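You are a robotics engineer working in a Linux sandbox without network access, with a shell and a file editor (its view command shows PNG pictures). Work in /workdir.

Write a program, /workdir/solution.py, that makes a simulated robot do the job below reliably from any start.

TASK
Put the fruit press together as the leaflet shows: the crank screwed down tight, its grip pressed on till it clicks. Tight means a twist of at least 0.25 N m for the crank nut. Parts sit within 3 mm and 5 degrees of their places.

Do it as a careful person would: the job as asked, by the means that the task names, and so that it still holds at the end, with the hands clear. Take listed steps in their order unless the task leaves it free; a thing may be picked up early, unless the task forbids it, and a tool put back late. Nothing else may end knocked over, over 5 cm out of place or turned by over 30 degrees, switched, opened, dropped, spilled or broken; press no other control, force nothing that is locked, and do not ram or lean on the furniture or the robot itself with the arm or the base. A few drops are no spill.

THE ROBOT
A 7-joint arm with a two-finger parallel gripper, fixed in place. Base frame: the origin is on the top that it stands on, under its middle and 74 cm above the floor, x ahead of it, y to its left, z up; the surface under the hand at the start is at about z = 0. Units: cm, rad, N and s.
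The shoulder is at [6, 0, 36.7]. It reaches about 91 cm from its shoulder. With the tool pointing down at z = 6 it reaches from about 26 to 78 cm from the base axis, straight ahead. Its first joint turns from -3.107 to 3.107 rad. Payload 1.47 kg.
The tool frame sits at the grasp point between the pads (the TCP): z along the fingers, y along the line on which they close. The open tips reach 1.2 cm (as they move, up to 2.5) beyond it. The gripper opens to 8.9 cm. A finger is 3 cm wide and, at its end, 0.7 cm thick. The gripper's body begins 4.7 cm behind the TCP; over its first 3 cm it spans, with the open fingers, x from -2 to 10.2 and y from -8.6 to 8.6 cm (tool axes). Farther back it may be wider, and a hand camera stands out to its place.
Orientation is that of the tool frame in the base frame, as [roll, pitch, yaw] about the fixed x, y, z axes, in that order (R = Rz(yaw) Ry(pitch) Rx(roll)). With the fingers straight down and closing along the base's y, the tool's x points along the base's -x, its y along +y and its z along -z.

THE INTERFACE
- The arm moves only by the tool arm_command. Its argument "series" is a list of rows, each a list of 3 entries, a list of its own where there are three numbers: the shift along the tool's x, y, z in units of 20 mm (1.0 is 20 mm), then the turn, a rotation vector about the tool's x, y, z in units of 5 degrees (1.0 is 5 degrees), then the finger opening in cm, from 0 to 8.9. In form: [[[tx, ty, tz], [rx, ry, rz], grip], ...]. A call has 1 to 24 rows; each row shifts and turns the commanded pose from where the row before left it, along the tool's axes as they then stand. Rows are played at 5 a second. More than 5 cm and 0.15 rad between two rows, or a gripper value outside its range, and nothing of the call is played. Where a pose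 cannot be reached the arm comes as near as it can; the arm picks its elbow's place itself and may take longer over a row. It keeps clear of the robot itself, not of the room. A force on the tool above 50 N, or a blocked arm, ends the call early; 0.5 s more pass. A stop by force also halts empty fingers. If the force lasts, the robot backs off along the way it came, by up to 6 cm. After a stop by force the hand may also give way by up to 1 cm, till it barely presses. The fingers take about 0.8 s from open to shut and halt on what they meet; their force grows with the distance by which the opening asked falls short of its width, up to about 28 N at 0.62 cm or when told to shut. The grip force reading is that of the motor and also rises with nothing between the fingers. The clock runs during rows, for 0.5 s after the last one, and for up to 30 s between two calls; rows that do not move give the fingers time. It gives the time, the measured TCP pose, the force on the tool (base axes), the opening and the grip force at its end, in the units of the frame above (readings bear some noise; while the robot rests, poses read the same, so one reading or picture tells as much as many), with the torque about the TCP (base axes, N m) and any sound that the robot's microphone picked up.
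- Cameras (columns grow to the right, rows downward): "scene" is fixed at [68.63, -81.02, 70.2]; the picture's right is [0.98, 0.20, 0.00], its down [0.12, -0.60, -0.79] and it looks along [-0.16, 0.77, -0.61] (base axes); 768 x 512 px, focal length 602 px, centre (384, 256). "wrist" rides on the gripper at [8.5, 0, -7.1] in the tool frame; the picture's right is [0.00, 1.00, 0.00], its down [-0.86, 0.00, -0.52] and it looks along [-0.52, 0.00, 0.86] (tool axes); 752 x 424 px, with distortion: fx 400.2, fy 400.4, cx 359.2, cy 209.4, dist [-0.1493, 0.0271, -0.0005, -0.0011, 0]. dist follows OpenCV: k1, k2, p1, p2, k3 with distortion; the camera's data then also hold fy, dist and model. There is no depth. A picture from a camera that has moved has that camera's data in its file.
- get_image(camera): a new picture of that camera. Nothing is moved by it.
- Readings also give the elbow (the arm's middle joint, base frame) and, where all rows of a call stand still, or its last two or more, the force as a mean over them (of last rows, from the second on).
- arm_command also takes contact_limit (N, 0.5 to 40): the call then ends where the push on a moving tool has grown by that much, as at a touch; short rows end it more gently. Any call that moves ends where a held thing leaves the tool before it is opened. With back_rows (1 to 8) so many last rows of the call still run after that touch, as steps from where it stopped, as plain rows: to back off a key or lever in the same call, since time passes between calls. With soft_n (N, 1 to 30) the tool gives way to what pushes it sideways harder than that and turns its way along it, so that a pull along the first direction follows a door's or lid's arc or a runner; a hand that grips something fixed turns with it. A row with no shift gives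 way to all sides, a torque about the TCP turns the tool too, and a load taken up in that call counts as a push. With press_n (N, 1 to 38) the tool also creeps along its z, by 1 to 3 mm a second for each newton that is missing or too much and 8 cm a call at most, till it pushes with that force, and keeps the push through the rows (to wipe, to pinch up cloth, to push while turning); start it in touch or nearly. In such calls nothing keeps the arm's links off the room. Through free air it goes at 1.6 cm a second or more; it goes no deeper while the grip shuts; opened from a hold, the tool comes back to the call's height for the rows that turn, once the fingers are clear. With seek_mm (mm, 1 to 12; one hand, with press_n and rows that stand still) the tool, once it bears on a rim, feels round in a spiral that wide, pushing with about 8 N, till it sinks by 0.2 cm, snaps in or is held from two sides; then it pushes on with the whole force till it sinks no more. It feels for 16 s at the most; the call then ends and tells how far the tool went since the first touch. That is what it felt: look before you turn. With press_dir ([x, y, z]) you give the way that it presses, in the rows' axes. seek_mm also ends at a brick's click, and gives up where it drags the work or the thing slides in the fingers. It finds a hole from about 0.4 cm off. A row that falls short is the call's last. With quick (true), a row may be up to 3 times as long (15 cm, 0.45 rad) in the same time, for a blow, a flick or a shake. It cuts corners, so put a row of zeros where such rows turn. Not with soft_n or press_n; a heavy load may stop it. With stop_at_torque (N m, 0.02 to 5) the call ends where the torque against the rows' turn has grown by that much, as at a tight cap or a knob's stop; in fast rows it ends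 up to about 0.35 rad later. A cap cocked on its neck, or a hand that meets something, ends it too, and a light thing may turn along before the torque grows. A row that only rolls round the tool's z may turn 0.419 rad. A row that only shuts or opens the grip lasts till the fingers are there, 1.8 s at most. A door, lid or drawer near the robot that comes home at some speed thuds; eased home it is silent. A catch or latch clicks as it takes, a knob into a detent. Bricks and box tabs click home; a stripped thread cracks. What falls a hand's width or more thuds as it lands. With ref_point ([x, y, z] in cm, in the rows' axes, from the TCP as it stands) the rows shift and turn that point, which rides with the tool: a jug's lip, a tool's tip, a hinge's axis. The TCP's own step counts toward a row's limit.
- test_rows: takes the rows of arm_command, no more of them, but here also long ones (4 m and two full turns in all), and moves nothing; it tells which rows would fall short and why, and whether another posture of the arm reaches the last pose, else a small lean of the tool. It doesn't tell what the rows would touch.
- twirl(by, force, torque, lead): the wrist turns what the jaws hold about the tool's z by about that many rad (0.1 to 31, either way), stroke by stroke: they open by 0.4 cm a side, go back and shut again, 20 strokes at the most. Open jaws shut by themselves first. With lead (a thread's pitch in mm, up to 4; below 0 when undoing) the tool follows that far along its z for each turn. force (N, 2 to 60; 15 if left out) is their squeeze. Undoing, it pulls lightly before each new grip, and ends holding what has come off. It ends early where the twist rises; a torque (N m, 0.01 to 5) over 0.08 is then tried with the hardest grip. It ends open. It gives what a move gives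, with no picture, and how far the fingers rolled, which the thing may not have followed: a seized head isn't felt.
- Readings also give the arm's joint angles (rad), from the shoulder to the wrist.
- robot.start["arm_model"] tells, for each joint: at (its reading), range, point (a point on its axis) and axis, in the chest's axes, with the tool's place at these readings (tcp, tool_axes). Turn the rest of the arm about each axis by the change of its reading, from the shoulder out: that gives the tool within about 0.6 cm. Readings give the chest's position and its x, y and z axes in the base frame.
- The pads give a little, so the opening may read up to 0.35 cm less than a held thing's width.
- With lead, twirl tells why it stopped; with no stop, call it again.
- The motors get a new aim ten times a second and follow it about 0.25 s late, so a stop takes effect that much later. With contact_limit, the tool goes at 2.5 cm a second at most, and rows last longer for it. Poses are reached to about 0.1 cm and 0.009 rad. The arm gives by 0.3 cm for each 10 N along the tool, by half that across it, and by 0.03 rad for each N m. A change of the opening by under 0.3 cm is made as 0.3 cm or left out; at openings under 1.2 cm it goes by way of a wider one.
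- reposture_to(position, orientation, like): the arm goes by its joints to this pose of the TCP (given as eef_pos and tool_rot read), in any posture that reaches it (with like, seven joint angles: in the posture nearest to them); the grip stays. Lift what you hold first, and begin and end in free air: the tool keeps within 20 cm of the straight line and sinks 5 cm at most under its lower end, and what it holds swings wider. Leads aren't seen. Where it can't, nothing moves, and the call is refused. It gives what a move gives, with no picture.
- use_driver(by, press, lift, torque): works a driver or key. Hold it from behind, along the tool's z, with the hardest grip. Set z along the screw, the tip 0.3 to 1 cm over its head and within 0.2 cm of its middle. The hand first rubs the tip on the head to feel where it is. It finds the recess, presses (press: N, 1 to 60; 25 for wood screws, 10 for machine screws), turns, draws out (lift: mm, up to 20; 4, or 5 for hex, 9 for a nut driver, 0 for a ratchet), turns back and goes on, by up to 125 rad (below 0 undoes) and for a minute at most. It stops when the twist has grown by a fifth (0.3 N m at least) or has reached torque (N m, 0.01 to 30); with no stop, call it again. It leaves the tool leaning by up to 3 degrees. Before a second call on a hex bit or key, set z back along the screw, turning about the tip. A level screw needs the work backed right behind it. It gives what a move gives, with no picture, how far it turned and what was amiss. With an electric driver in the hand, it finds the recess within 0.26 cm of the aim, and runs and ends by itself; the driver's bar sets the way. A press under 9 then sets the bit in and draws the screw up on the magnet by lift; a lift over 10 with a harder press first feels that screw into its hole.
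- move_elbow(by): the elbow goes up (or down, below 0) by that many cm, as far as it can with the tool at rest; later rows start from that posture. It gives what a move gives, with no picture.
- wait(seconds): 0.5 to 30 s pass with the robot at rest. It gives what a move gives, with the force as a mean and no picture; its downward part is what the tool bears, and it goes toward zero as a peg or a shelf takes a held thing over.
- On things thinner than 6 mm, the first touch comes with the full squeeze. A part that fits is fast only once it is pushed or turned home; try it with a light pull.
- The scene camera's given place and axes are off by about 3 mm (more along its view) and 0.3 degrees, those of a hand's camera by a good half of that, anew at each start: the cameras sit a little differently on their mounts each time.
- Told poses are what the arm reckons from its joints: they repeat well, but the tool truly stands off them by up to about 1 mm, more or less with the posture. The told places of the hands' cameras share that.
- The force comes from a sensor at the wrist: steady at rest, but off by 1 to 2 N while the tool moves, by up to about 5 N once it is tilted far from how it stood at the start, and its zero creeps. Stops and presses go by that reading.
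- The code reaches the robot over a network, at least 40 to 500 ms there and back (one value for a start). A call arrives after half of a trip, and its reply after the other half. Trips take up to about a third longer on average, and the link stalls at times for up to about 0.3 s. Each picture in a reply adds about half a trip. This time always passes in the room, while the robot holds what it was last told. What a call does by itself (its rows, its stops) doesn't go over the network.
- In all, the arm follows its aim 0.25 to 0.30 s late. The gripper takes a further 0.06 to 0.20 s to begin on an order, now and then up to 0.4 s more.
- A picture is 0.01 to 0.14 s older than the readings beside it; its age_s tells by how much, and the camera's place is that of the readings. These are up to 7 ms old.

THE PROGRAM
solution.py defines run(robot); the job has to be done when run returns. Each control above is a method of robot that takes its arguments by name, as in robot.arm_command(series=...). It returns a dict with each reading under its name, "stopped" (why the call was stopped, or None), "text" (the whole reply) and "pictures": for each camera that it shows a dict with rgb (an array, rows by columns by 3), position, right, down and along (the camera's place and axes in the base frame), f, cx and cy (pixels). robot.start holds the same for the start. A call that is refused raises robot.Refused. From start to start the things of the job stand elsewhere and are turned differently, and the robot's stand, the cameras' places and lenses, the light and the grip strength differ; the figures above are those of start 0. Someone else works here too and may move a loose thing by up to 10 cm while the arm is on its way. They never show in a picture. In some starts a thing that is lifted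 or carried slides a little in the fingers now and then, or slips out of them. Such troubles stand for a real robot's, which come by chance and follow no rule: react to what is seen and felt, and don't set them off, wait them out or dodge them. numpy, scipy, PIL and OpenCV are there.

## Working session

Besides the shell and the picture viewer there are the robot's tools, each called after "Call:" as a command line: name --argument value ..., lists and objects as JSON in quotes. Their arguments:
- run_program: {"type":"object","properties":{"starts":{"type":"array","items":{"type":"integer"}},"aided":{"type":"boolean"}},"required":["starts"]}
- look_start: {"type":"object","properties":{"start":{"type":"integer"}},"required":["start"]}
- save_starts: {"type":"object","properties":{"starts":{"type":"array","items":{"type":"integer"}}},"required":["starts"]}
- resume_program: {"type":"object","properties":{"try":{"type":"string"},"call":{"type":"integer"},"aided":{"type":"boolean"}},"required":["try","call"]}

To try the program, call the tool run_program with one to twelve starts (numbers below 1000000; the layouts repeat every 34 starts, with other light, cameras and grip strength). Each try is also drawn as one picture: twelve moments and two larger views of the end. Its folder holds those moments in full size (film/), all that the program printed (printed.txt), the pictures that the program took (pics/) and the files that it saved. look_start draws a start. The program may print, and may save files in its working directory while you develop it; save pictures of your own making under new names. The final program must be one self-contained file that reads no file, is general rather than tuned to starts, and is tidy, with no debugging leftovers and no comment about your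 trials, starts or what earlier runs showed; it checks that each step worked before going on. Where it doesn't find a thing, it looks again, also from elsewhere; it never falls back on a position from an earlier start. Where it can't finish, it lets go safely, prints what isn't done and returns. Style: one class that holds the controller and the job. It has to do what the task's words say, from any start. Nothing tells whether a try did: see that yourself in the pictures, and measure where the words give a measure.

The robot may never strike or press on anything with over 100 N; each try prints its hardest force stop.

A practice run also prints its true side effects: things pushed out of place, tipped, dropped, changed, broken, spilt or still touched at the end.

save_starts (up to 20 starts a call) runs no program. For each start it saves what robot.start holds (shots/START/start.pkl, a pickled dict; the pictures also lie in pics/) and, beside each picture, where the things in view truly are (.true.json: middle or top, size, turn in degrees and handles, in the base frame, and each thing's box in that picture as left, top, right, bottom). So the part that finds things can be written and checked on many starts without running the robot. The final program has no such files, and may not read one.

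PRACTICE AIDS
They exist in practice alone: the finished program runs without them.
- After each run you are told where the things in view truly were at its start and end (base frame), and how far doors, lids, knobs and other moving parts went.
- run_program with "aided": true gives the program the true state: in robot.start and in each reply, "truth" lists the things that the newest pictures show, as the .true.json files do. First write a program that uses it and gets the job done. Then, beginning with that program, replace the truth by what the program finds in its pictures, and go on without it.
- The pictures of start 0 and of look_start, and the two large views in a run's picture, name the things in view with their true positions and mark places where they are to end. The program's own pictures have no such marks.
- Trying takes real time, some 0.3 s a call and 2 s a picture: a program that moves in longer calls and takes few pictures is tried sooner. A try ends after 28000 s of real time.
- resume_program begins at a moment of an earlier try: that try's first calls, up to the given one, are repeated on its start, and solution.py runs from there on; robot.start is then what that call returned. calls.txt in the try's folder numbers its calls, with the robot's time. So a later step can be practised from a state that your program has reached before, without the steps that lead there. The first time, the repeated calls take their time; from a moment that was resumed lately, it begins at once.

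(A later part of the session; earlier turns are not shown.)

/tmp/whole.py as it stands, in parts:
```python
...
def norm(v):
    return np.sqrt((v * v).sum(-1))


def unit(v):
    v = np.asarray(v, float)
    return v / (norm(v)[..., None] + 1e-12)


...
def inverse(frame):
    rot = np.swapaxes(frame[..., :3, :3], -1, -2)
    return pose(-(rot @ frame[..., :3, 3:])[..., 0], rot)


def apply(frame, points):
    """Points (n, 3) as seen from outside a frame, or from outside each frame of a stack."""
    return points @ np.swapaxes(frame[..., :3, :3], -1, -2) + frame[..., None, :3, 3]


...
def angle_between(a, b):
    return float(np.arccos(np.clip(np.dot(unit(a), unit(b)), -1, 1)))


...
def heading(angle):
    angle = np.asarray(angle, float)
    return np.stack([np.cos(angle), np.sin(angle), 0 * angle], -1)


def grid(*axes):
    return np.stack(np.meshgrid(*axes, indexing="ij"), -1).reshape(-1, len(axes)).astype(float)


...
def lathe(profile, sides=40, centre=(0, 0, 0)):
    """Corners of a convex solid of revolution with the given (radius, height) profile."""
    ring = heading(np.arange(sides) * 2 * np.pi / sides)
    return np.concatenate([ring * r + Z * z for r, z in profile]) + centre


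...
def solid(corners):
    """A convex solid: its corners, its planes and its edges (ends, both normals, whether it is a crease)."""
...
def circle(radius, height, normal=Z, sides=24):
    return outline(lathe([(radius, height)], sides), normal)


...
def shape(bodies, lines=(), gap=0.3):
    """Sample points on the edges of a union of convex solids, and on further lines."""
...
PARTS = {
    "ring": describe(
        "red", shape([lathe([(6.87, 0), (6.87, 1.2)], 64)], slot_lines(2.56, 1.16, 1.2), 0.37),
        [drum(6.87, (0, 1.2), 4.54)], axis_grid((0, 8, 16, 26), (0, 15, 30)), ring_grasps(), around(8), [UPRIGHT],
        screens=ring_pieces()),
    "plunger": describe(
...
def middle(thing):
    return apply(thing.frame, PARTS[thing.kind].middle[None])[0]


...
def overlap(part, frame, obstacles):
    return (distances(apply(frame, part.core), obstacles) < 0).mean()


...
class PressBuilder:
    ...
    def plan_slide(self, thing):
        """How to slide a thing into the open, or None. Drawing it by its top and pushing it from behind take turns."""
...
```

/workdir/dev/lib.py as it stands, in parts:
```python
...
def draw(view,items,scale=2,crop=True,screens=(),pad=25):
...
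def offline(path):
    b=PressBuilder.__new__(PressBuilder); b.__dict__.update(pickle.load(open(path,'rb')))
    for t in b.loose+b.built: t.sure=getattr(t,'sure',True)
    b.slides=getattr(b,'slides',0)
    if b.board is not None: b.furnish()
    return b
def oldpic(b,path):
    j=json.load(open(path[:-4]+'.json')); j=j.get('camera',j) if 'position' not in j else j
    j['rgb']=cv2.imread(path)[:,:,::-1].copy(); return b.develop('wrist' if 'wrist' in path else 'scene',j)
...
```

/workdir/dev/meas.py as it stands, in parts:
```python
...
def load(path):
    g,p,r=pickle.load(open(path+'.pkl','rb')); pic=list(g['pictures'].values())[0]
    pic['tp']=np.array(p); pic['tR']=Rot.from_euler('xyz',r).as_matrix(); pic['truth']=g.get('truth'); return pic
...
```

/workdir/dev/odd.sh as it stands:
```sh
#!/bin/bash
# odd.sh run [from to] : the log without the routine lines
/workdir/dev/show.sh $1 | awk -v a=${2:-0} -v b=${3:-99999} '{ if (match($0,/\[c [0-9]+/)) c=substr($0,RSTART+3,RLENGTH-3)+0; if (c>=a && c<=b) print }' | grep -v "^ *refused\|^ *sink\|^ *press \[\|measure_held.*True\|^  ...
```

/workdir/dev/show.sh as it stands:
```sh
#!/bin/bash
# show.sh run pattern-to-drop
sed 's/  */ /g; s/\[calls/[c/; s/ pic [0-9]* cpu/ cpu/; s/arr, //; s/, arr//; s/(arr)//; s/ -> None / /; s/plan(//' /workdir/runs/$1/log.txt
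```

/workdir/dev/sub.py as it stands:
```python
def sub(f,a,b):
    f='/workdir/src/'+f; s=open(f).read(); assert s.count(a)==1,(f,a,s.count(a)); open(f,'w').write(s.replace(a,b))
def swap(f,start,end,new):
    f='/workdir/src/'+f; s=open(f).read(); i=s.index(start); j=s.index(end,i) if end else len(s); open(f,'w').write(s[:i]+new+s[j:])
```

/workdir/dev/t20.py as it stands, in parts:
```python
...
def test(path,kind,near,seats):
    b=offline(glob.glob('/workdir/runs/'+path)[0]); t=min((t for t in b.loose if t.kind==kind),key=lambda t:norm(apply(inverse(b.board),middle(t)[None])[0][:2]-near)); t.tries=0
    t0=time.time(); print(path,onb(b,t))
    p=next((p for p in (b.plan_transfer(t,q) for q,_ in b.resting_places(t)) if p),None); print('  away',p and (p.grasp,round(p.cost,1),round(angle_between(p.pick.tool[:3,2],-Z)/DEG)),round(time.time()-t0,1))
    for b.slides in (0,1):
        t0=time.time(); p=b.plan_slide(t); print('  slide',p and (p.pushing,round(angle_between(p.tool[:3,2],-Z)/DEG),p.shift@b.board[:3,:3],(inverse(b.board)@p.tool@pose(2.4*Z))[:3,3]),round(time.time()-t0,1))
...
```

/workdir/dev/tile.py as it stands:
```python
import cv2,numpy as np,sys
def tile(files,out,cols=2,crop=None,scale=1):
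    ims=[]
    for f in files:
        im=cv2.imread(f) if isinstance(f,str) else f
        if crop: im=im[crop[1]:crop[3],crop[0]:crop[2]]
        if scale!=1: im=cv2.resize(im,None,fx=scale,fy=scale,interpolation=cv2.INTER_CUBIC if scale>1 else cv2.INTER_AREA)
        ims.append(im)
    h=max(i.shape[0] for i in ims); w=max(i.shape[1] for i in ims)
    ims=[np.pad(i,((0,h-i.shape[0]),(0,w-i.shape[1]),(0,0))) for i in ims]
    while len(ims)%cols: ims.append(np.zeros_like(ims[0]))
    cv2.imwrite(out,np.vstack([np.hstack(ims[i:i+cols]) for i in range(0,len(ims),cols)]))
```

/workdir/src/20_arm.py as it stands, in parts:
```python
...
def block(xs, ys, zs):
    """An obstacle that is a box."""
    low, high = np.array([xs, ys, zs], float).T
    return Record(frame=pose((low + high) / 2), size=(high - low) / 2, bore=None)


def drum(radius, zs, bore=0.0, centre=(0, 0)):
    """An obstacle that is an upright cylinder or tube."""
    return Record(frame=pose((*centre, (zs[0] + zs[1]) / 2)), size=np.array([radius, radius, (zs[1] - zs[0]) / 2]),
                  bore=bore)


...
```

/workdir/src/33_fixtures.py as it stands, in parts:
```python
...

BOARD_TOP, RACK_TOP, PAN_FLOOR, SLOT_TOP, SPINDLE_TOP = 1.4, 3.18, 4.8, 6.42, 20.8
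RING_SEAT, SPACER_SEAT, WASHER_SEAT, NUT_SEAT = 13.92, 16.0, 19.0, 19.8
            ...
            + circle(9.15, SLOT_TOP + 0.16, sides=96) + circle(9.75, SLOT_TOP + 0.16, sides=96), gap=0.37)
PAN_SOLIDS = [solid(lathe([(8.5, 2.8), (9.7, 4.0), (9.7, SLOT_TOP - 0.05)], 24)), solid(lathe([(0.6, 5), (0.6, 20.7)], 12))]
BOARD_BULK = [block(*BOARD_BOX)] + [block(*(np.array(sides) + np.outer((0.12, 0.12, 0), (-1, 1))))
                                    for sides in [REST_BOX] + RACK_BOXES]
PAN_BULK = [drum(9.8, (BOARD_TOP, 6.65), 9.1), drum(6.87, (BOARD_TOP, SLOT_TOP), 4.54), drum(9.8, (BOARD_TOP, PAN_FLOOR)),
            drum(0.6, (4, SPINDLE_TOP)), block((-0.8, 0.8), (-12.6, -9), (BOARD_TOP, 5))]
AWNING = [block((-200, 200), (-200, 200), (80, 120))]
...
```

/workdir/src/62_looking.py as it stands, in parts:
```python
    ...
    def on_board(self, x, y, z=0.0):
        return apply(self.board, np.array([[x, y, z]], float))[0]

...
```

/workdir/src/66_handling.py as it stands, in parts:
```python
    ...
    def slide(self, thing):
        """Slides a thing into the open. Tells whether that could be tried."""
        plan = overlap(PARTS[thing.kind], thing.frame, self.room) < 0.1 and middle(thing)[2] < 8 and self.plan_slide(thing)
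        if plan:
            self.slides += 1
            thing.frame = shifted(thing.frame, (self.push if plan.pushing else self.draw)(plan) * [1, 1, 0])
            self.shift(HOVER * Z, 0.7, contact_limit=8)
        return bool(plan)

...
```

View /workdir/runs/037_start7/film.png

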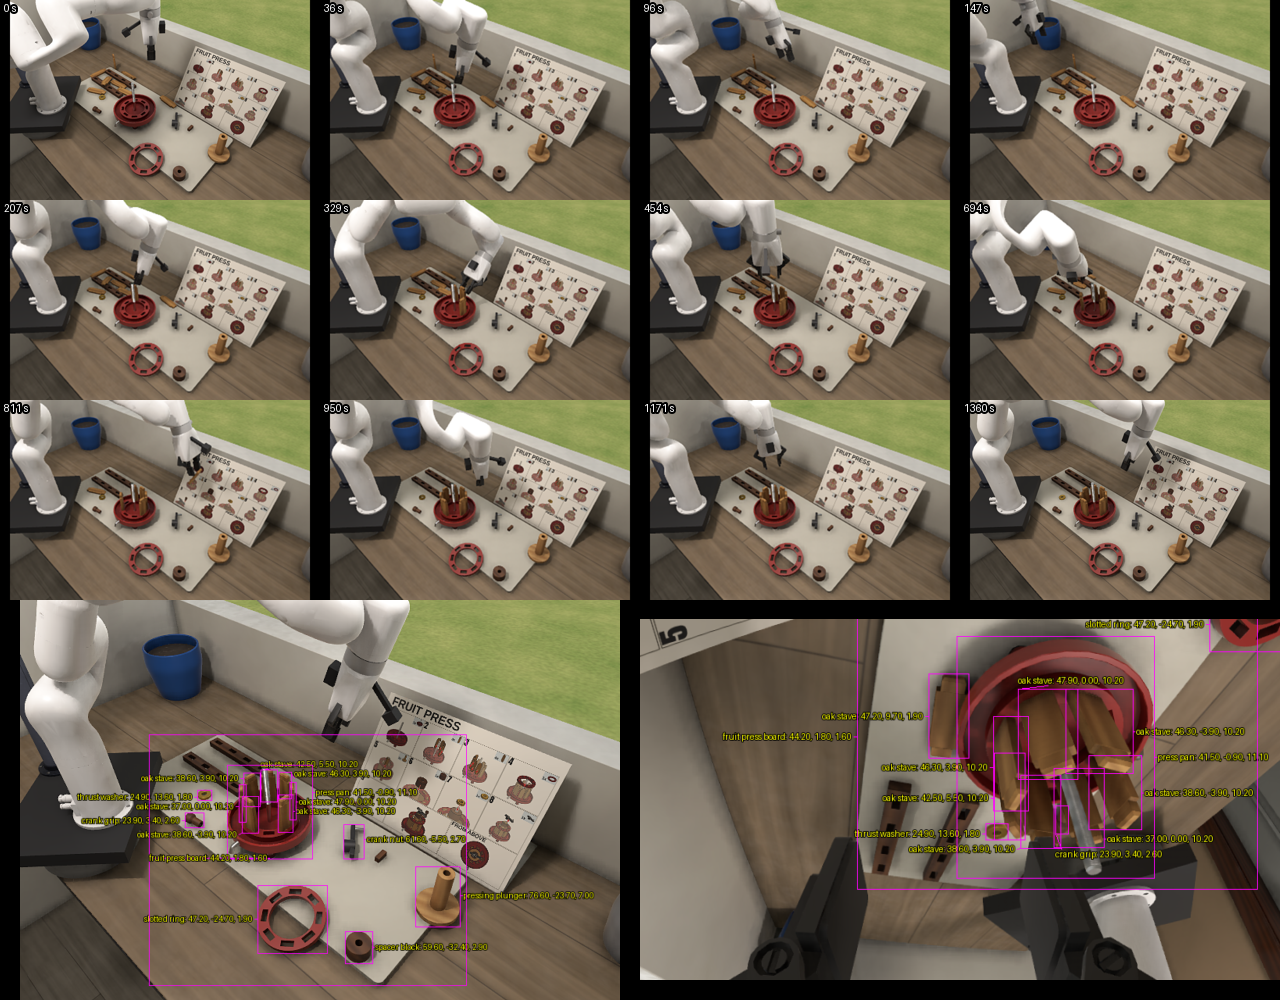

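```bash
cd /workdir && cat dev/lib.py | head -70; cat dev/t20.py; ls runs/037_start7/pics | tail -8; ls runs/037_start7/*.pkl | tail -5
```

```text
import glob,os,pickle,sys,time,json
sys.path.insert(0,'/workdir/dev')
from tile import tile
_src=''.join(open(_f).read() for _f in sorted(glob.glob('/workdir/src/[0-9]*.py'))); open('/tmp/whole.py','w').write(_src)
exec(compile(_src,'/tmp/whole.py','exec'),globals())
np.set_printoptions(precision=3,suppress=True,linewidth=170)
def oldview(path):
    g,p,r=pickle.load(open(path+'.pkl','rb')); v=make_view(list(g['pictures'].values())[0])
    v.tool=pose(p,Rotation.from_euler('xyz',r).as_matrix()); return v
def draw(view,items,scale=2,crop=True,screens=(),pad=25):
    im=cv2.resize(view.rgb[:,:,::-1],None,fx=scale,fy=scale,interpolation=cv2.INTER_CUBIC); im=(255*(im/255.)**.75).astype(np.uint8); allp=[]
    for m,T in items:
        e=visible_edges(m,T,view,screens); allp.append(e.pixels)
        for p,c in zip((e.pixels+.5)*scale-.5,e.contour): cv2.circle(im,(int(p[0]*16),int(p[1]*16)),12,(0,255,0) if c else (255,255,0),-1,cv2.LINE_AA,4)
    allp=np.concatenate(allp) if allp else []
    if crop and len(allp):
        lo=np.maximum((allp.min(0)-pad)*scale,0).astype(int); hi=((allp.max(0)+pad)*scale).astype(int); im=im[lo[1]:hi[1],lo[0]:hi[0]]
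    return im
def picview(path):
    j=json.load(open(path[:-4]+'.json')); j=j.get('camera',j) if 'position' not in j else j
    j['rgb']=cv2.imread(path)[:,:,::-1].copy(); return make_view(j)
def load_survey(path):
    d=pickle.load(open(path,'rb'))
    for v in d['views']:
        v.rgb=cv2.imdecode(v.rgb,1); v.light=cv2.GaussianBlur(v.rgb.astype(np.float32)/255,(0,0),.7); v.maps={}; v.grain=np.median(norm((v.light[::4,2:]-v.light[::4,:-2])@TONES))/2
    return d
NAMES={'oak stave':'stave','slotted ring':'ring','pressing plunger':'plunger','spacer block':'spacer','thrust washer':'washer','crank nut':'nut','crank grip':'grip'}
def truth_of(s):
    T=json.load(open(f'/workdir/shots/{s%34}/pics/000_scene.true.json'))['things']; W=json.load(open(f'/workdir/shots/{s%34}/pics/000_wrist.true.json'))['things']
    T+=[w for w in W if not any(t['centre']==w['centre'] for t in T)]
    return [Record(kind=NAMES[t['name']],centre=np.array(t['centre']),yaw=t['yaw'],tilt=t['tilt']) for t in T if t['name'] in NAMES]
def room_of(D):
    r=TABLE+STAND+placed(BOARD_BULK+PAN_BULK+SURROUNDINGS,D['board'])
    return r+(placed(LEAFLET_BULK,D['leaflet']) if D['leaflet'] is not None else [])
def offline(path):
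    b=PressBuilder.__new__(PressBuilder); b.__dict__.update(pickle.load(open(path,'rb')))
    for t in b.loose+b.built: t.sure=getattr(t,'sure',True)
    b.slides=getattr(b,'slides',0)
    if b.board is not None: b.furnish()
    return b
def oldpic(b,path):
    j=json.load(open(path[:-4]+'.json')); j=j.get('camera',j) if 'position' not in j else j
    j['rgb']=cv2.imread(path)[:,:,::-1].copy(); return b.develop('wrist' if 'wrist' in path else 'scene',j)
def pic_of(run,call):
    calls=[int(l.split()[0]) for l in open(f'/workdir/runs/{run}/calls.txt') if 'get_image' in l]
    pics=sorted(glob.glob(f'/workdir/runs/{run}/pics/*.png'),key=lambda p:int(os.path.basename(p).split('_')[0]))
    k=max(i for i,c in enumerate(calls) if c<=call)
    return pics[len(pics)-len(calls)+k]
def views_in(b,run,last,n):
    P=sorted(glob.glob(f'/workdir/runs/{run}/pics/*.png'),key=lambda p:int(os.path.basename(p).split('_')[0]))
    P=[p for p in P if not os.path.basename(p).startswith('000_')]
    return [oldpic(b,p) for p in P[last-n:last]]
def onb(b,t): return '%s%s t%.0f q%.2f'%(t.kind,apply(inverse(b.board),middle(t)[None])[0].round(1),angle_between(t.frame[:3,2],Z)/DEG,t.quality)
exec(open('/workdir/dev/lib.py').read())
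def test(path,kind,near,seats):
    b=offline(glob.glob('/workdir/runs/'+path)[0]); t=min((t for t in b.loose if t.kind==kind),key=lambda t:norm(apply(inverse(b.board),middle(t)[None])[0][:2]-near)); t.tries=0
    t0=time.time(); print(path,onb(b,t))
    p=next((p for p in (b.plan_transfer(t,q) for q,_ in b.resting_places(t)) if p),None); print('  away',p and (p.grasp,round(p.cost,1),round(angle_between(p.pick.tool[:3,2],-Z)/DEG)),round(time.time()-t0,1))
    for b.slides in (0,1):
        t0=time.time(); p=b.plan_slide(t); print('  slide',p and (p.pushing,round(angle_between(p.tool[:3,2],-Z)/DEG),p.shift@b.board[:3,:3],(inverse(b.board)@p.tool@pose(2.4*Z))[:3,3]),round(time.time()-t0,1))
test('030_start4/state_c_stave_387.pkl','stave',[-30,18],None)
test('030_start4/state_c_stave_466.pkl','stave',[-30,18],None)
test('030_start8/state_c_stave_75*.pkl','stave',[-25,-10],None)
test('030_start9/state_s7_*.pkl','washer',[-25,-10],None)
test('030_start9/state_end*.pkl','washer',[-25,-10],None)
test('030_start17/state_end*.pkl','nut',[-25,-10],None)
818_wrist.json
818_wrist.png
821_wrist.json
821_wrist.png
825_wrist.json
825_wrist.png
829_wrist.json
829_wrist.png
runs/037_start7/state_s0_0.pkl
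runs/037_start7/state_s1_35.pkl
runs/037_start7/state_s2_71.pkl
runs/037_start7/state_s3_238.pkl
runs/037_start7/state_s4_767.pkl
```

```bash
cd /workdir && cat > dev/t21.py <<'EOF'
exec(open('/workdir/dev/lib.py').read())
b=offline(glob.glob('/workdir/runs/037_start7/state_end*')[0])
P=sorted(glob.glob('/workdir/runs/037_start7/pics/*wrist.png'),key=lambda p:int(os.path.basename(p).split('_')[0]))
out=[]
for p in P[1:]:
    j=json.load(open(p[:-4]+'.json')); j=j.get('camera',j) if 'position' not in j else j
    e=np.array(j['position']); d=b.on_board(0,0,3)-e
    el=np.degrees(np.arcsin(-unit(d)[2])); ang=np.degrees(angle_between(d,np.array(j['along'])))
    if ang<25: out.append((el,norm(d),p))
out.sort()
ims=[]
prof=shape([],circle(9.75,6.58,sides=48)+sum((circle(r,z,sides=48) for r,z in ((8.5,2.8),(9.7,4.0),(8.0,1.4))),[]),0.8)
for el,d,p in out[:4]:
    print(el,d,p); v=oldpic(b,p); v.screens=[]
    ims.append(draw(v,[(prof,b.pan)],3))
h=max(i.shape[0] for i in ims); w=max(i.shape[1] for i in ims)
ims=[np.pad(i,((0,h-i.shape[0]),(0,w-i.shape[1]),(0,0))) for i in ims]
im=np.vstack([np.hstack(ims[:2]),np.hstack(ims[2:])]); s=1400/im.shape[1]
cv2.imwrite('/workdir/dev/a.png',cv2.resize(im,None,fx=s,fy=s,interpolation=cv2.INTER_AREA))
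EOF
python3 dev/t21.py
```

```text
10.206956452086372 29.09484485600729 /workdir/runs/037_start7/pics/448_wrist.png
11.433901146673863 25.65475408235305 /workdir/runs/037_start7/pics/386_wrist.png
22.611739170287073 24.59326824720295 /workdir/runs/037_start7/pics/166_wrist.png
25.2174011205763 24.845976872178756 /workdir/runs/037_start7/pics/261_wrist.png
```

View /workdir/dev/a.png

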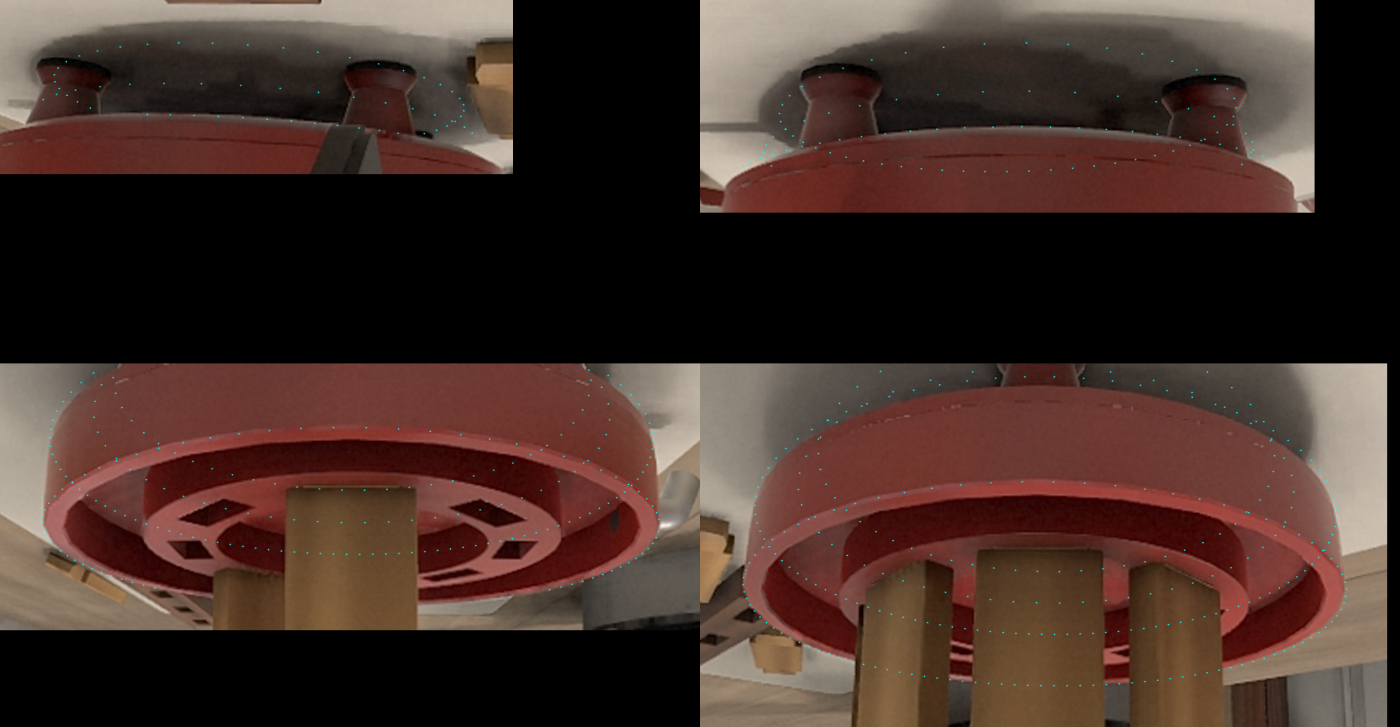

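```bash
cd /workdir && cat > dev/t21.py <<'EOF'
exec(open('/workdir/dev/lib.py').read())
b=offline(glob.glob('/workdir/runs/037_start7/state_end*')[0])
ims=[]
R=7.3
feet=[heading(np.radians(a))*R for a in (90,210,330)]
prof=shape([lathe([(9.2,3.65),(9.7,4.15),(9.7,6.5)])]+[lathe([(1.1,1.4),(1.1,3.7)],16,c) for c in feet],gap=0.4)
for n in (448,386,166,261):
    v=oldpic(b,f'/workdir/runs/037_start7/pics/{n}_wrist.png'); v.screens=[]
    print(apply(inverse(b.pan),v.frame[None,:3,3]))
    ims.append(draw(v,[(prof,b.pan)],3)[::-1,::-1])
h=max(i.shape[0] for i in ims); w=max(i.shape[1] for i in ims)
ims=[np.pad(i,((0,h-i.shape[0]),(0,w-i.shape[1]),(0,0))) for i in ims]
im=np.vstack([np.hstack(ims[:2]),np.hstack(ims[2:])]); s=1400/im.shape[1]
cv2.imwrite('/workdir/dev/a.png',cv2.resize(im,None,fx=s,fy=s,interpolation=cv2.INTER_AREA))
EOF
python3 dev/t21.py
```

```text
[[-27.062   8.294   8.022]]
[[-24.473  -3.676   8.088]]
[[22.304 -0.124 12.439]]
[[15.898 15.331 13.51 ]]
```

View /workdir/dev/a.png

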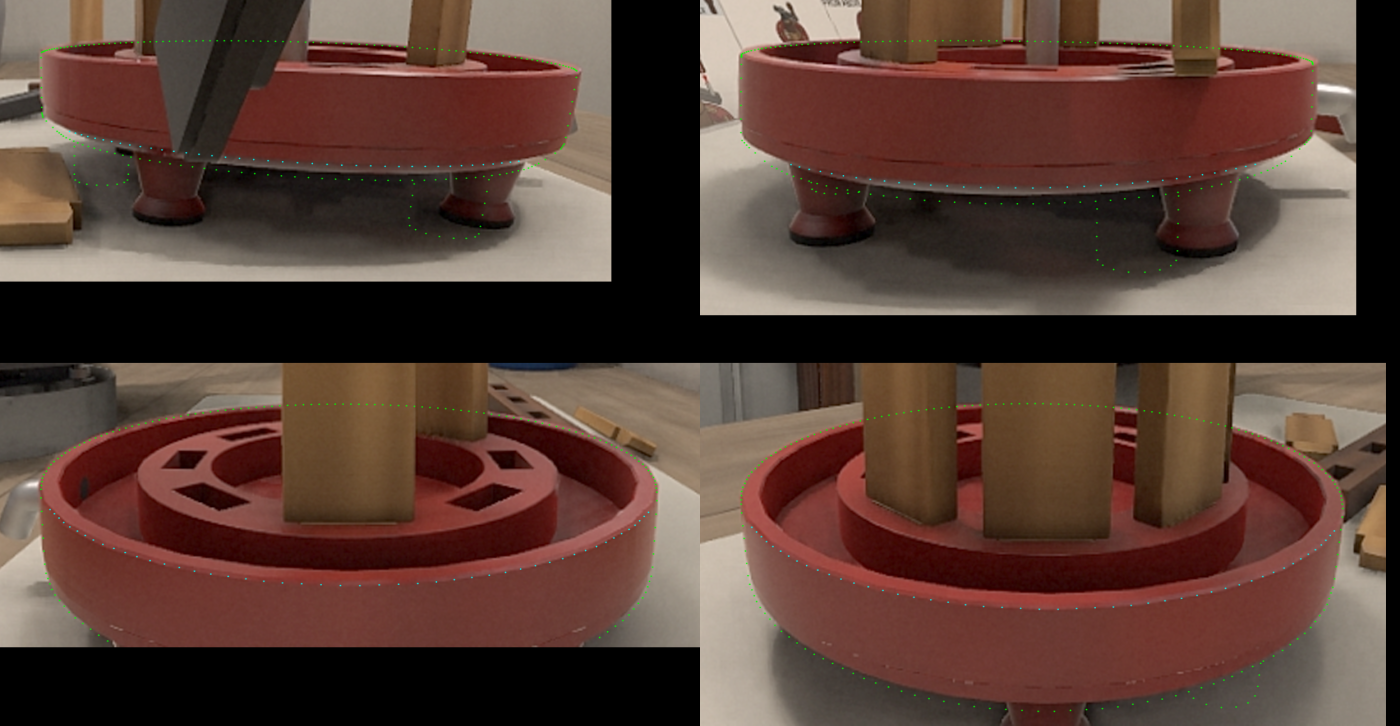

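```bash
cd /workdir && cat > /tmp/e.py <<'EOF'
exec(open('/workdir/dev/sub.py').read())
sub('33_fixtures.py','''BOARD_TOP, RACK_TOP, PAN_FLOOR, SLOT_TOP, SPINDLE_TOP = 1.4, 3.18, 4.8, 6.42, 20.8''','''BOARD_TOP, RACK_TOP, PAN_BOTTOM, PAN_FLOOR, SLOT_TOP, SPINDLE_TOP = 1.4, 3.18, 3.7, 4.8, 6.42, 20.8''')
sub('33_fixtures.py','''PAN_SOLIDS = [solid(lathe([(8.5, 2.8), (9.7, 4.0), (9.7, SLOT_TOP - 0.05)], 24)), solid(lathe([(0.6, 5), (0.6, 20.7)], 12))]''',
'''PAN_SOLIDS = [solid(lathe([(9.2, PAN_BOTTOM), (9.7, 4.2), (9.7, SLOT_TOP - 0.05)], 24)),
              solid(lathe([(0.6, 5), (0.6, SPINDLE_TOP - 0.1)], 12))]''')
sub('33_fixtures.py','''PAN_BULK = [drum(9.8, (BOARD_TOP, 6.65), 9.1), drum(6.87, (BOARD_TOP, SLOT_TOP), 4.54), drum(9.8, (BOARD_TOP, PAN_FLOOR)),
            drum(0.6, (4, SPINDLE_TOP)), block((-0.8, 0.8), (-12.6, -9), (BOARD_TOP, 5))]''',
'''PAN_BULK = [drum(9.8, (PAN_BOTTOM, 6.65), 9.1), drum(6.87, (PAN_BOTTOM, SLOT_TOP), 4.54),
            drum(9.8, (PAN_BOTTOM, PAN_FLOOR)), drum(0.6, (PAN_BOTTOM, SPINDLE_TOP)), block((-0.8, 0.8), (-12.6, -9), (2.4, 5)),
            *(drum(1.2, (BOARD_TOP, PAN_BOTTOM), centre=foot) for foot in grid((-5.2, 5.2), (-5.2, 5.2)))]''')
sub('66_handling.py','''        plan = overlap(PARTS[thing.kind], thing.frame, self.room) < 0.1 and middle(thing)[2] < 8 and self.plan_slide(thing)
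''','''        plan = apply(thing.frame, PARTS[thing.kind].skin)[:, 2].max() < 9 and self.plan_slide(thing)
''')
EOF
python3 /tmp/e.py; cat > dev/t22.py <<'EOF'
exec(open('/workdir/dev/t20.py').read().split("test('030")[0])
test('037_start7/state_end*.pkl','stave',[-3,10],None)
EOF
python3 dev/t22.py; dev/odd.sh 037_start4 | grep -v "^fit_part.*True" | cut -c1-150
```

```text
037_start7/state_end*.pkl stave[-3.4 10.3  1.9] t90 q0.84
  away None 0.1
  slide None 9.4
  slide None 8.7
=== STEP 0 call 0 clock 0
=== STEP 1 call 34 clock 58.5
=== STEP 2 call 73 clock 144.1
 take(stave g56 w3.3 c2.9 tilt 30/60 open 5.5/5.5)) -> True [c 82-91] 
 take(stave g81 w3.3 c4.2 tilt 40/50 open 5.5/5.5)) -> True [c 118-130] 
 take(stave g56 w3.3 c3.6 tilt 30/60 open 5.5/5.5)) -> True [c 154-164] 
 take(stave g81 w3.3 c4.0 tilt 34/50 open 5.5/5.5)) -> True [c 190-203] 
review() -> True [c 218-232] 
=== STEP 3 call 232 clock 467.3
 plan_transfer(stave[-19.68 23.32 0.51] t90 q0.77) [c 239-238] 
 take(stave g61 w3.3 c3.1 tilt 30/60 open 5.5/5.5)) -> True [c 239-250] 
 call 264 arm_command {'seek_mm': 4, 'press_n': 6} F [-0.4 0.4 0.8] M [-0.02 -0.03 0. ] w 3.33 | stopped in row 3: it sank and bears again, or is held
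 set_down(1.50) -> True [c 251-266] 
 take(stave g160 w1.0 c1.6 tilt 28/28 open 3.2/3.2)) -> True [c 276-285] 
 take(stave g86 w3.3 c3.9 tilt 40/50 open 5.5/5.5)) -> True [c 307-317] 
 take(stave g33 w3.3 c4.3 tilt 15/75 open 5.5/5.5)) -> True [c 347-361] 
 plan_transfer(stave[-30.65 17.75 1.89] t90 q0.75) [c 388-387] 
 plan_transfer(stave[-30.65 17.75 1.89] t90 q0.75) [c 388-387] 
 plan_transfer(stave[-30.65 17.75 1.89] t90 q0.75) [c 388-387] 
 plan_slide(stave[-30.65 17.75 1.89] t90 q0.75) -> touch( tilt 0 shift [-3.44 8.31 0. ]) [c 388-387] 
 draw(touch( tilt 0 shift [-3.44 8.31 0. ])) -> [ 8.37 3.32 -2.29] [c 388-395] 
 slide(stave[-33.98 26.12 1.89] t90 q0.75) -> True [c 388-396] 
 plan_transfer(stave[-31.43 19.96 1.2 ] t90 q0.89) [c 409-408] 
 plan_transfer(stave[-31.43 19.96 1.2 ] t90 q0.89) [c 409-408] 
 plan_transfer(stave[-31.43 19.96 1.2 ] t90 q0.89) [c 409-408] 
 plan_slide(stave[-31.43 19.96 1.2 ] t90 q0.89) -> touch( tilt 20 shift [2.3 5.54 0. ]) [c 409-408] 
 draw(touch( tilt 20 shift [2.3 5.54 0. ])) -> [ 5.52 -2.29 -1.81] [c 409-417] 
 slide(stave[-29.15 25.48 1.2 ] t90 q0.89) -> True [c 409-418] 
 plan_transfer(stave[-31.41 19.86 1.27] t90 q0.94) [c 428-427] 
 plan_transfer(stave[-31.41 19.86 1.27] t90 q0.94) [c 428-427] 
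 plan_transfer(stave[-31.41 19.86 1.27] t90 q0.94) [c 428-427] 
 plan_slide(stave[-31.41 19.86 1.27] t90 q0.94) -> touch( tilt 20 shift [4.24 4.24 0. ]) [c 428-427] 
 draw(touch( tilt 20 shift [4.24 4.24 0. ])) -> [ 4.3 -4.31 -1.82] [c 428-436] 
 slide(stave[-27.11 24.16 1.27] t90 q0.94) -> True [c 428-437] 
 plan_transfer(stave[-31.4 19.82 1.28] t90 q0.91) [c 450-449] 
 plan_transfer(stave[-31.4 19.82 1.28] t90 q0.91) [c 450-449] 
 plan_transfer(stave[-31.4 19.82 1.28] t90 q0.91) [c 450-449] 
 plan_slide(stave[-31.4 19.82 1.28] t90 q0.91) -> touch( tilt 20 shift [2.3 5.54 0. ]) [c 450-449] 
 draw(touch( tilt 20 shift [2.3 5.54 0. ])) -> [ 5.53 -2.32 -1.65] [c 450-459] 
 slide(stave[-29.09 25.35 1.28] t90 q0.91) -> True [c 450-460] 
 plan_transfer(stave[-31.4 19.78 1.27] t90 q0.91) [c 473-472] 
 plan_transfer(stave[-31.4 19.78 1.27] t90 q0.91) [c 473-472] 
 plan_transfer(stave[-31.4 19.78 1.27] t90 q0.91) [c 473-472] 
 plan_slide(stave[-31.4 19.78 1.27] t90 q0.91) -> touch(PUSH tilt 0 shift [2.68 6.47 0. ]) [c 473-472] 
 push(touch(PUSH tilt 0 shift [2.68 6.47 0. ])) -> [ 5.9 -2.49 -0.05] [c 473-479] 
 slide(stave[-28.91 25.69 1.27] t90 q0.91) -> True [c 473-480] 
 plan_transfer(stave[-31.36 20.63 0.74] t91 q0.79) [c 491-490] 
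 plan_transfer(stave[-31.36 20.63 0.74] t91 q0.79) [c 491-490] 
 plan_transfer(stave[-31.36 20.63 0.74] t91 q0.79) [c 491-490] 
 plan_slide(stave[-31.36 20.63 0.74] t91 q0.79) -> touch( tilt 20 shift [0. 6. 0.]) [c 491-490] 
 draw(touch( tilt 20 shift [0. 6. 0.])) -> [ 6.07 -0.03 -0.28] [c 491-500] 
 slide(stave[-31.34 26.7 0.74] t91 q0.79) -> True [c 491-501] 
 take(stave g58 w3.3 c3.8 tilt 30/60 open 5.5/5.5)) -> True [c 513-524] 
review() -> True [c 540-555] 
=== STEP 4 call 555 clock 1166.5
 take(ring g9 w2.6 c3.4 tilt 18/18 open 4.8/4.8)) -> True [c 564-574] 
=== STEP 5 call 589 clock 1233.4
 take(plunger g5 w3.2 c1.7 tilt 35/35 open 5.4/5.4)) -> True [c 596-606] 
=== STEP 6 call 622 clock 1302.1
 take(spacer g3 w4.8 c1.2 tilt 15/15 open 7.0/7.0)) -> True [c 631-640] 
=== STEP 7 call 654 clock 1369.6
 take(washer g0 w3.4 c1.0 tilt 0/0 open 5.6/5.6)) -> True [c 663-676] 
=== STEP 8 call 691 clock 1447.7
 plan_transfer(nut[22.97 11.91 2.84] t90 q0.73) [c 697-696] 
 plan_transfer(nut[22.97 11.91 2.84] t90 q0.73) [c 697-696] 
 plan_transfer(nut[22.97 11.91 2.84] t90 q0.73) [c 697-696] 
 plan_slide(nut[22.97 11.91 2.84] t90 q0.73) -> touch( tilt 0 shift [-6. 0. 0.]) [c 697-696] 
 draw(touch( tilt 0 shift [-6. 0. 0.])) -> [-0. 5.98 -0.38] [c 697-704] 
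 slide(nut[16.99 11.9 2.84] t90 q0.73) -> True [c 697-705] 
 take(nut g40 w1.1 c5.5 tilt 5/90 open 1.9/3.2)) -> True [c 716-725] 
 start_thread(False) -> True [c 733-740] 
 call 845 arm_command {'stop_at_torque': 0.07} F [-1.2 1.4 0. ] M [-0.2 -0.2 0.02] w 3.44 | stopped in row 19: the torque grew by the amount asked | [
 push_round(nut[ 1.74 0.89 22.01] t0 q1.00) -> True [c 845-846] 
 tighten(nut[ 1.8 -0.64 22.03] t0 q1.00) -> True [c 852-879] 
screw_down() -> True [c 751-888] 
=== STEP 9 call 888 clock 1922.1
plan_transfer(grip[-16.36 -15.96 2.1 ] t180 q0.89) [c 905-904] 
plan_transfer(grip[-16.36 -15.96 2.1 ] t180 q0.89) [c 905-904] 
plan_transfer(grip[-16.36 -15.96 2.1 ] t180 q0.89) [c 905-904] 
 plan_slide(grip[-16.36 -15.96 2.1 ] t180 q0.89) -> touch(PUSH tilt 55 shift [ 4.95 -4.95 0. ]) [c 905-904] 
 push(touch(PUSH tilt 55 shift [ 4.95 -4.95 0. ])) -> [-1.45 -1.32 0.01] [c 905-917] 
slide(grip[-15.04 -17.41 2.1 ] t180 q0.89) -> True [c 905-918] 
plan_transfer(grip[-15.39 -17.04 2.1 ] t180 q0.94) [c 946-945] 
plan_transfer(grip[-15.39 -17.04 2.1 ] t180 q0.94) [c 946-945] 
plan_transfer(grip[-15.39 -17.04 2.1 ] t180 q0.94) [c 946-945] 
 plan_slide(grip[-15.39 -17.04 2.1 ] t180 q0.94) -> touch(PUSH tilt 55 shift [ 3.18 -3.18 0. ]) [c 946-945] 
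 push(touch(PUSH tilt 55 shift [ 3.18 -3.18 0. ])) -> [-2.83 -2.72 -0.1 ] [c 946-957] 
slide(grip[-12.67 -19.86 2.1 ] t180 q0.94) -> True [c 946-958] 
 TRAVEL FAILED 974 [-1.15 -0.42 -0.82 2.78 1.15 0.21 1.35] [-1.86 -0.77 -0.49 2.99 -0.08 1.05 1. ] 
 TRAVEL FAILED 974 [-1.15 -0.42 -0.82 2.78 1.15 0.21 1.35] [-1.7 -0.8 -0.08 2.97 0.02 1.04 0.86] 
 plan_slide(grip[-12.67 -19.42 2.08] t180 q0.91) -> touch( tilt 20 shift [ 9. -0. 0.]) [c 980-979] 
 draw(touch( tilt 20 shift [ 9. -0. 0.])) -> [-0.03 -8.95 -1.5 ] [c 980-987] 
slide(grip[ -3.72 -19.44 2.08] t180 q0.91) -> True [c 980-988] 
take(grip g15 w2.6 c4.2 tilt 11/70 open 4.8/4.8)) -> True [c 1009-1020] 
put_grip [c 1021-1035] 
 call 1067 arm_command {'press_n': np.float64(21.5)} F [-4.1 6.3 22. ] M [-0.12 -0.11 -0.01] w 0.0 | None | ['heard: snap']
press_on(grip[ 6.18 0.6 24.6 ] t0 q0.88, [ 30.6 -36.21 26.7 ], 38) [c 1053-1068] 
=== STEP 10 call 1085 clock 2340.6
 tighten(nut[-1.66 0.79 22.09] t0 q1.00) -> True [c 1093-1100] 
screw_down() -> True [c 1086-1109] 
=== STEP 11 call 1109 clock 2383.2
review() -> True [c 1110-1120] 
=== STEP 12 call 1120 clock 2400.9
END 1121 2406.5 ['stave', 'stave', 'stave', 'stave', 'stave', 'stave', 'stave', 'stave', 'ring', 'plunger', 'spacer', 'washer', 'nut', 'grip']
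```

```bash
cd /workdir && dev/odd.sh 037_start10 | grep -v "^fit_part.*True" | cut -c1-170
```

```text
=== STEP 0 call 0 clock 0
=== STEP 1 call 33 clock 46.9
 TRAVEL FAILED 43 [-1.24 -0.56 -0.22 2.76 -0.14 0.99 0.33] [-1.79 -0.76 -0.39 2.91 0.07 0.95 1.54] 
 TRAVEL FAILED 44 [-1.26 -0.56 -0.21 2.76 -0.13 0.99 0.41] [-1.7 -0.72 -0.07 2.8 0.05 1.03 1.89] 
 TRAVEL FAILED 44 [-1.26 -0.56 -0.21 2.76 -0.13 0.99 0.41] [ 2.52 -0.63 0.86 2.95 -2.04 -1.2 2.37] 
=== STEP 2 call 69 clock 115.1
 take(stave g129 w1.0 c1.3 tilt 20/20 open 3.2/3.2)) -> True [c 76-85] 
 take(stave g129 w1.0 c1.2 tilt 20/20 open 3.2/3.2)) -> True [c 113-122] 
 take(stave g105 w3.3 c3.4 tilt 30/40 open 5.5/5.5)) -> True [c 151-161] 
 plan_transfer(stave[-17.86 -5.18 1.88] t90 q0.89) [c 185-184] 
 take(stave g58 w3.3 c2.8 tilt 30/60 open 5.5/5.5)) -> True [c 185-194] 
 set_down(1.50) -> True [c 195-208] 
 take(stave g157 w1.0 c1.5 tilt 20/20 open 3.2/3.2)) -> True [c 218-227] 
review() -> True [c 243-254] 
=== STEP 3 call 254 clock 432.2
 plan_transfer(stave[-13.25 15.29 1.98] t90 q0.87) [c 261-260] 
 take(stave g15 w3.3 c4.5 tilt 1/90 open 5.5/5.5)) -> True [c 261-271] 
 set_down(1.50) -> True [c 272-284] 
 take(stave g129 w1.0 c1.5 tilt 20/20 open 3.2/3.2)) -> True [c 293-303] 
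 plan_transfer(stave[-36.69 12.49 3.55] t90 q0.89) [c 329-328] 
 plan_transfer(stave[-36.69 12.49 3.55] t90 q0.89) [c 329-328] 
 plan_transfer(stave[-36.69 12.49 3.55] t90 q0.89) [c 329-328] 
 plan_slide(stave[-36.69 12.49 3.55] t90 q0.89) -> touch( tilt 40 shift [ 9. -0. 0.]) [c 329-328] 
 draw(touch( tilt 40 shift [ 9. -0. 0.])) -> [-8.65 -0.1 -1.13] [c 329-336] 
 slide(stave[-28.04 12.57 3.55] t90 q0.89) -> True [c 329-337] 
 plan_transfer(stave[-36.24 12.44 3.57] t90 q0.81) [c 350-349] 
 plan_transfer(stave[-30.32 19.48 1.25] t91 q0.87) [c 350-349] 
 plan_transfer(stave[-36.24 12.44 3.57] t90 q0.81) [c 350-349] 
 plan_transfer(stave[-36.24 12.44 3.57] t90 q0.81) [c 350-349] 
 plan_transfer(stave[-30.32 19.48 1.25] t91 q0.87) [c 350-349] 
 plan_transfer(stave[-30.32 19.48 1.25] t91 q0.87) [c 350-349] 
 plan_slide(stave[-36.24 12.44 3.57] t90 q0.81) -> touch(PUSH tilt 40 shift [10. -0. 0.]) [c 350-349] 
 push(touch(PUSH tilt 40 shift [10. -0. 0.])) -> [-9.38 0.11 -0.11] [c 350-358] 
 slide(stave[-26.86 12.3 3.57] t90 q0.81) -> True [c 350-359] 
 take(stave g119 w3.3 c5.2 tilt 50/40 open 4.7/5.5)) -> True [c 368-379] 
 take(stave g89 w3.3 c3.8 tilt 40/50 open 5.5/5.5)) -> True [c 406-416] 
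 plan_transfer(stave[-30.27 19.51 1.25] t90 q0.89) [c 441-440] 
 plan_transfer(stave[-30.27 19.51 1.25] t90 q0.89) [c 441-440] 
 plan_transfer(stave[-30.27 19.51 1.25] t90 q0.89) [c 441-440] 
 plan_slide(stave[-30.27 19.51 1.25] t90 q0.89) -> touch(PUSH tilt 40 shift [4.95 4.95 0. ]) [c 441-440] 
 push(touch(PUSH tilt 40 shift [4.95 4.95 0. ])) -> [-4.58 -4.59 -0.02] [c 441-449] 
 slide(stave[-25.67 24.09 1.25] t90 q0.89) -> True [c 441-450] 
 plan_transfer(stave[-30.13 20.08 1.08] t90 q0.91) [c 461-460] 
 plan_transfer(stave[-30.13 20.08 1.08] t90 q0.91) [c 461-460] 
 plan_transfer(stave[-30.13 20.08 1.08] t90 q0.91) [c 461-460] 
 plan_slide(stave[-30.13 20.08 1.08] t90 q0.91) -> touch( tilt 40 shift [4.24 4.24 0. ]) [c 461-460] 
 draw(touch( tilt 40 shift [4.24 4.24 0. ])) -> [-3.97 -4.22 -1.77] [c 461-469] 
 slide(stave[-26.15 24.29 1.08] t90 q0.91) -> True [c 461-470] 
 plan_transfer(stave[-30.17 20.01 1.03] t91 q0.93) [c 482-481] 
 plan_transfer(stave[-30.17 20.01 1.03] t91 q0.93) [c 482-481] 
 plan_transfer(stave[-30.17 20.01 1.03] t91 q0.93) [c 482-481] 
 plan_slide(stave[-30.17 20.01 1.03] t91 q0.93) -> touch(PUSH tilt 40 shift [4.95 4.95 0. ]) [c 482-481] 
 push(touch(PUSH tilt 40 shift [4.95 4.95 0. ])) -> [-4.64 -4.54 -0.05] [c 482-489] 
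 slide(stave[-25.52 24.54 1.03] t91 q0.93) -> True [c 482-490] 
 plan_transfer(stave[-30.1 20.56 0.33] t90 q0.77) [c 500-499] 
 plan_transfer(stave[-30.1 20.56 0.33] t90 q0.77) [c 500-499] 
 plan_transfer(stave[-30.1 20.56 0.33] t90 q0.77) [c 500-499] 
 plan_slide(stave[-30.1 20.56 0.33] t90 q0.77) -> touch( tilt 40 shift [8.31 3.44 0. ]) [c 500-499] 
 draw(touch( tilt 40 shift [8.31 3.44 0. ])) -> [-8.15 -3.49 0.03] [c 500-507] 
 slide(stave[-21.94 24.03 0.33] t90 q0.77) -> True [c 500-508] 
 take(stave g113 w3.3 c5.8 tilt 50/40 open 5.5/5.5)) -> True [c 518-531] 
review() -> True [c 545-556] 
=== STEP 4 call 556 clock 975.6
 measure_held() -> False [c 575-575] q0.00 w2.36 moved [0. 0. 0.] [0. 0. 0.]
 take(ring g20 w2.6 c3.4 tilt 18/18 open 4.8/4.8)) -> False [c 565-575] 
 measure_held() -> False [c 576-576] q0.00 w2.36 moved [0. 0. 0.] [0. 0. 0.]
 call 578 reposture_to {} F [ 0. -0.3 -0.2] M [0.05 0. 0.03] w 1.64 | the held thing left the tool | ['heard: thud']
 TRAVEL FAILED 578 [-1.23 -0.45 -0.42 2.41 -0.17 1.24 -0.16] [-1.57 -0.53 -0.5 2.28 -0.25 1.35 -0.38] the held thing left the tool; the commanded pose i
 lay_down() [c 577-578] 
 search(ring) [c 579-589] 
 take(ring g35 w2.6 c5.4 tilt 26/18 open 4.0/4.8)) -> True [c 597-606] 
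=== STEP 5 call 620 clock 1084.2
 plan_transfer(plunger[26.74 3.49 4.45] t105 q0.79) [c 628-627] 
 plan_transfer(plunger[26.74 3.49 4.45] t105 q0.79) [c 628-627] 
 plan_slide(plunger[26.74 3.49 4.45] t105 q0.79) -> touch( tilt 20 shift [-2.3 -5.54 0. ]) [c 628-627] 
 draw(touch( tilt 20 shift [-2.3 -5.54 0. ])) -> [ 2.28 5.53 -1.51] [c 628-637] 
 slide(plunger[24.44 -2.03 4.45] t105 q0.79) -> True [c 628-638] 
 plan_transfer(plunger[26.84 3.6 4.6 ] t106 q0.67) [c 651-650] 
 plan_transfer(plunger[26.84 3.6 4.6 ] t106 q0.67) [c 651-650] 
 plan_slide(plunger[26.84 3.6 4.6 ] t106 q0.67) -> touch( tilt 20 shift [ 2.3 -5.54 0. ]) [c 651-650] 
 draw(touch( tilt 20 shift [ 2.3 -5.54 0. ])) -> [-2.31 5.5 -1.53] [c 651-660] 
 slide(plunger[29.14 -1.91 4.6 ] t106 q0.67) -> True [c 651-661] 
 plan_transfer(plunger[26.47 4.15 4.42] t105 q0.83) [c 676-675] 
 creep stop left 0.51 at [23.03 2.48 5.17] call 681 [ 0.1 -0.8 0.4] stopped in row 5: the force on the tool changed by as much as was asked; the commanded pose now lies o
 creep stop left 0.45 at [23.13 2.51 5.18] call 682 [ 0.3 -0.6 -0.2] stopped in row 4: the force on the tool changed by as much as was asked; the commanded pose now lies 
 close_on(3.20) -> False [c 680-682] 
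 take(plunger g21 w3.2 c4.8 tilt 36/70 open 5.4/5.4)) -> False [c 676-684] 
 plan_transfer(plunger[26.45 4.19 4.44] t105 q0.83) [c 697-696] 
 take(plunger g23 w3.2 c5.6 tilt 62/45 open 5.4/5.4)) -> True [c 697-711] 
 set_down(0.00) -> True [c 712-723] 
 TRAVEL FAILED 735 [-1.73 -0.43 -0.61 2.77 -0.35 0.78 -0. ] [-1.75 -0.42 -0.78 2.73 -0.29 0.78 1.41] 
 take(plunger g4 w3.2 c2.2 tilt 35/35 open 5.4/5.4)) -> True [c 739-751] 
=== STEP 6 call 768 clock 1350.8
 TRAVEL FAILED 773 [-1.24 -0.52 -0.15 2.85 -0.17 0.85 -1.51] [-1.46 -0.66 -0.21 3.05 -0.02 0.75 -1.61] 
 take(spacer g0 w4.8 c1.1 tilt 1/0 open 7.0/7.0)) -> True [c 784-798] 
=== STEP 7 call 817 clock 1434.2
 take(washer g1 w3.4 c1.0 tilt 2/0 open 5.6/5.6)) -> True [c 827-838] 
 call 848 arm_command {'seek_mm': 4, 'press_n': 6} F [ 0.1 -1. 0.2] M [0.05 0. 0.03] w 3.35 | stopped in row 3: it sank and bears again, or is held from two sides | ['the
=== STEP 8 call 851 clock 1491.9
 take(nut g36 w1.1 c3.8 tilt 6/90 open 3.2/3.2)) -> True [c 862-871] 
 start_thread(False) -> True [c 881-888] 
 call 988 arm_command {'stop_at_torque': 0.07} F [-0.1 -0.6 -0.2] M [ 0.08 -0.03 0.01] w 3.44 | stopped in row 20: the torque grew by the amount asked | []
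 push_round(nut[-1.18 1.64 22.23] t0 q1.00) -> True [c 988-989] 
 tighten(nut[ 0.27 1.9 22.21] t0 q1.00) -> True [c 995-1023] 
screw_down() -> True [c 901-1034] 
=== STEP 9 call 1034 clock 1864.0
take(grip g19 w2.6 c2.9 tilt 40/40 open 4.0/4.8)) -> True [c 1049-1060] 
put_grip [c 1061-1075] 
 call 1105 arm_command {'press_n': np.float64(14.899999999999999)} F [-3.2 2.9 15.7] M [0.2 0.08 0.04] w 0.0 | None | ['heard: snap']
press_on(grip[-1.58 6.11 24.85] t1 q0.78, [ 41.56 -35.98 26.95], 38) [c 1093-1106] 
press_on(grip[-1.62 6.08 24.72] t1 q0.83, [ 41.54 -35.97 26.81], 38) [c 1124-1146] 
=== STEP 10 call 1163 clock 2080.2
 tighten(nut[ 0.4 1.94 22.17] t0 q1.00) -> True [c 1172-1195] 
screw_down() -> True [c 1164-1204] 
=== STEP 11 call 1204 clock 2140.0
review() -> True [c 1205-1215] 
=== STEP 12 call 1215 clock 2155.8
END 1216 2160.6 ['stave', 'stave', 'stave', 'stave', 'stave', 'stave', 'stave', 'stave', 'ring', 'plunger', 'spacer', 'washer', 'nut', 'grip']
```

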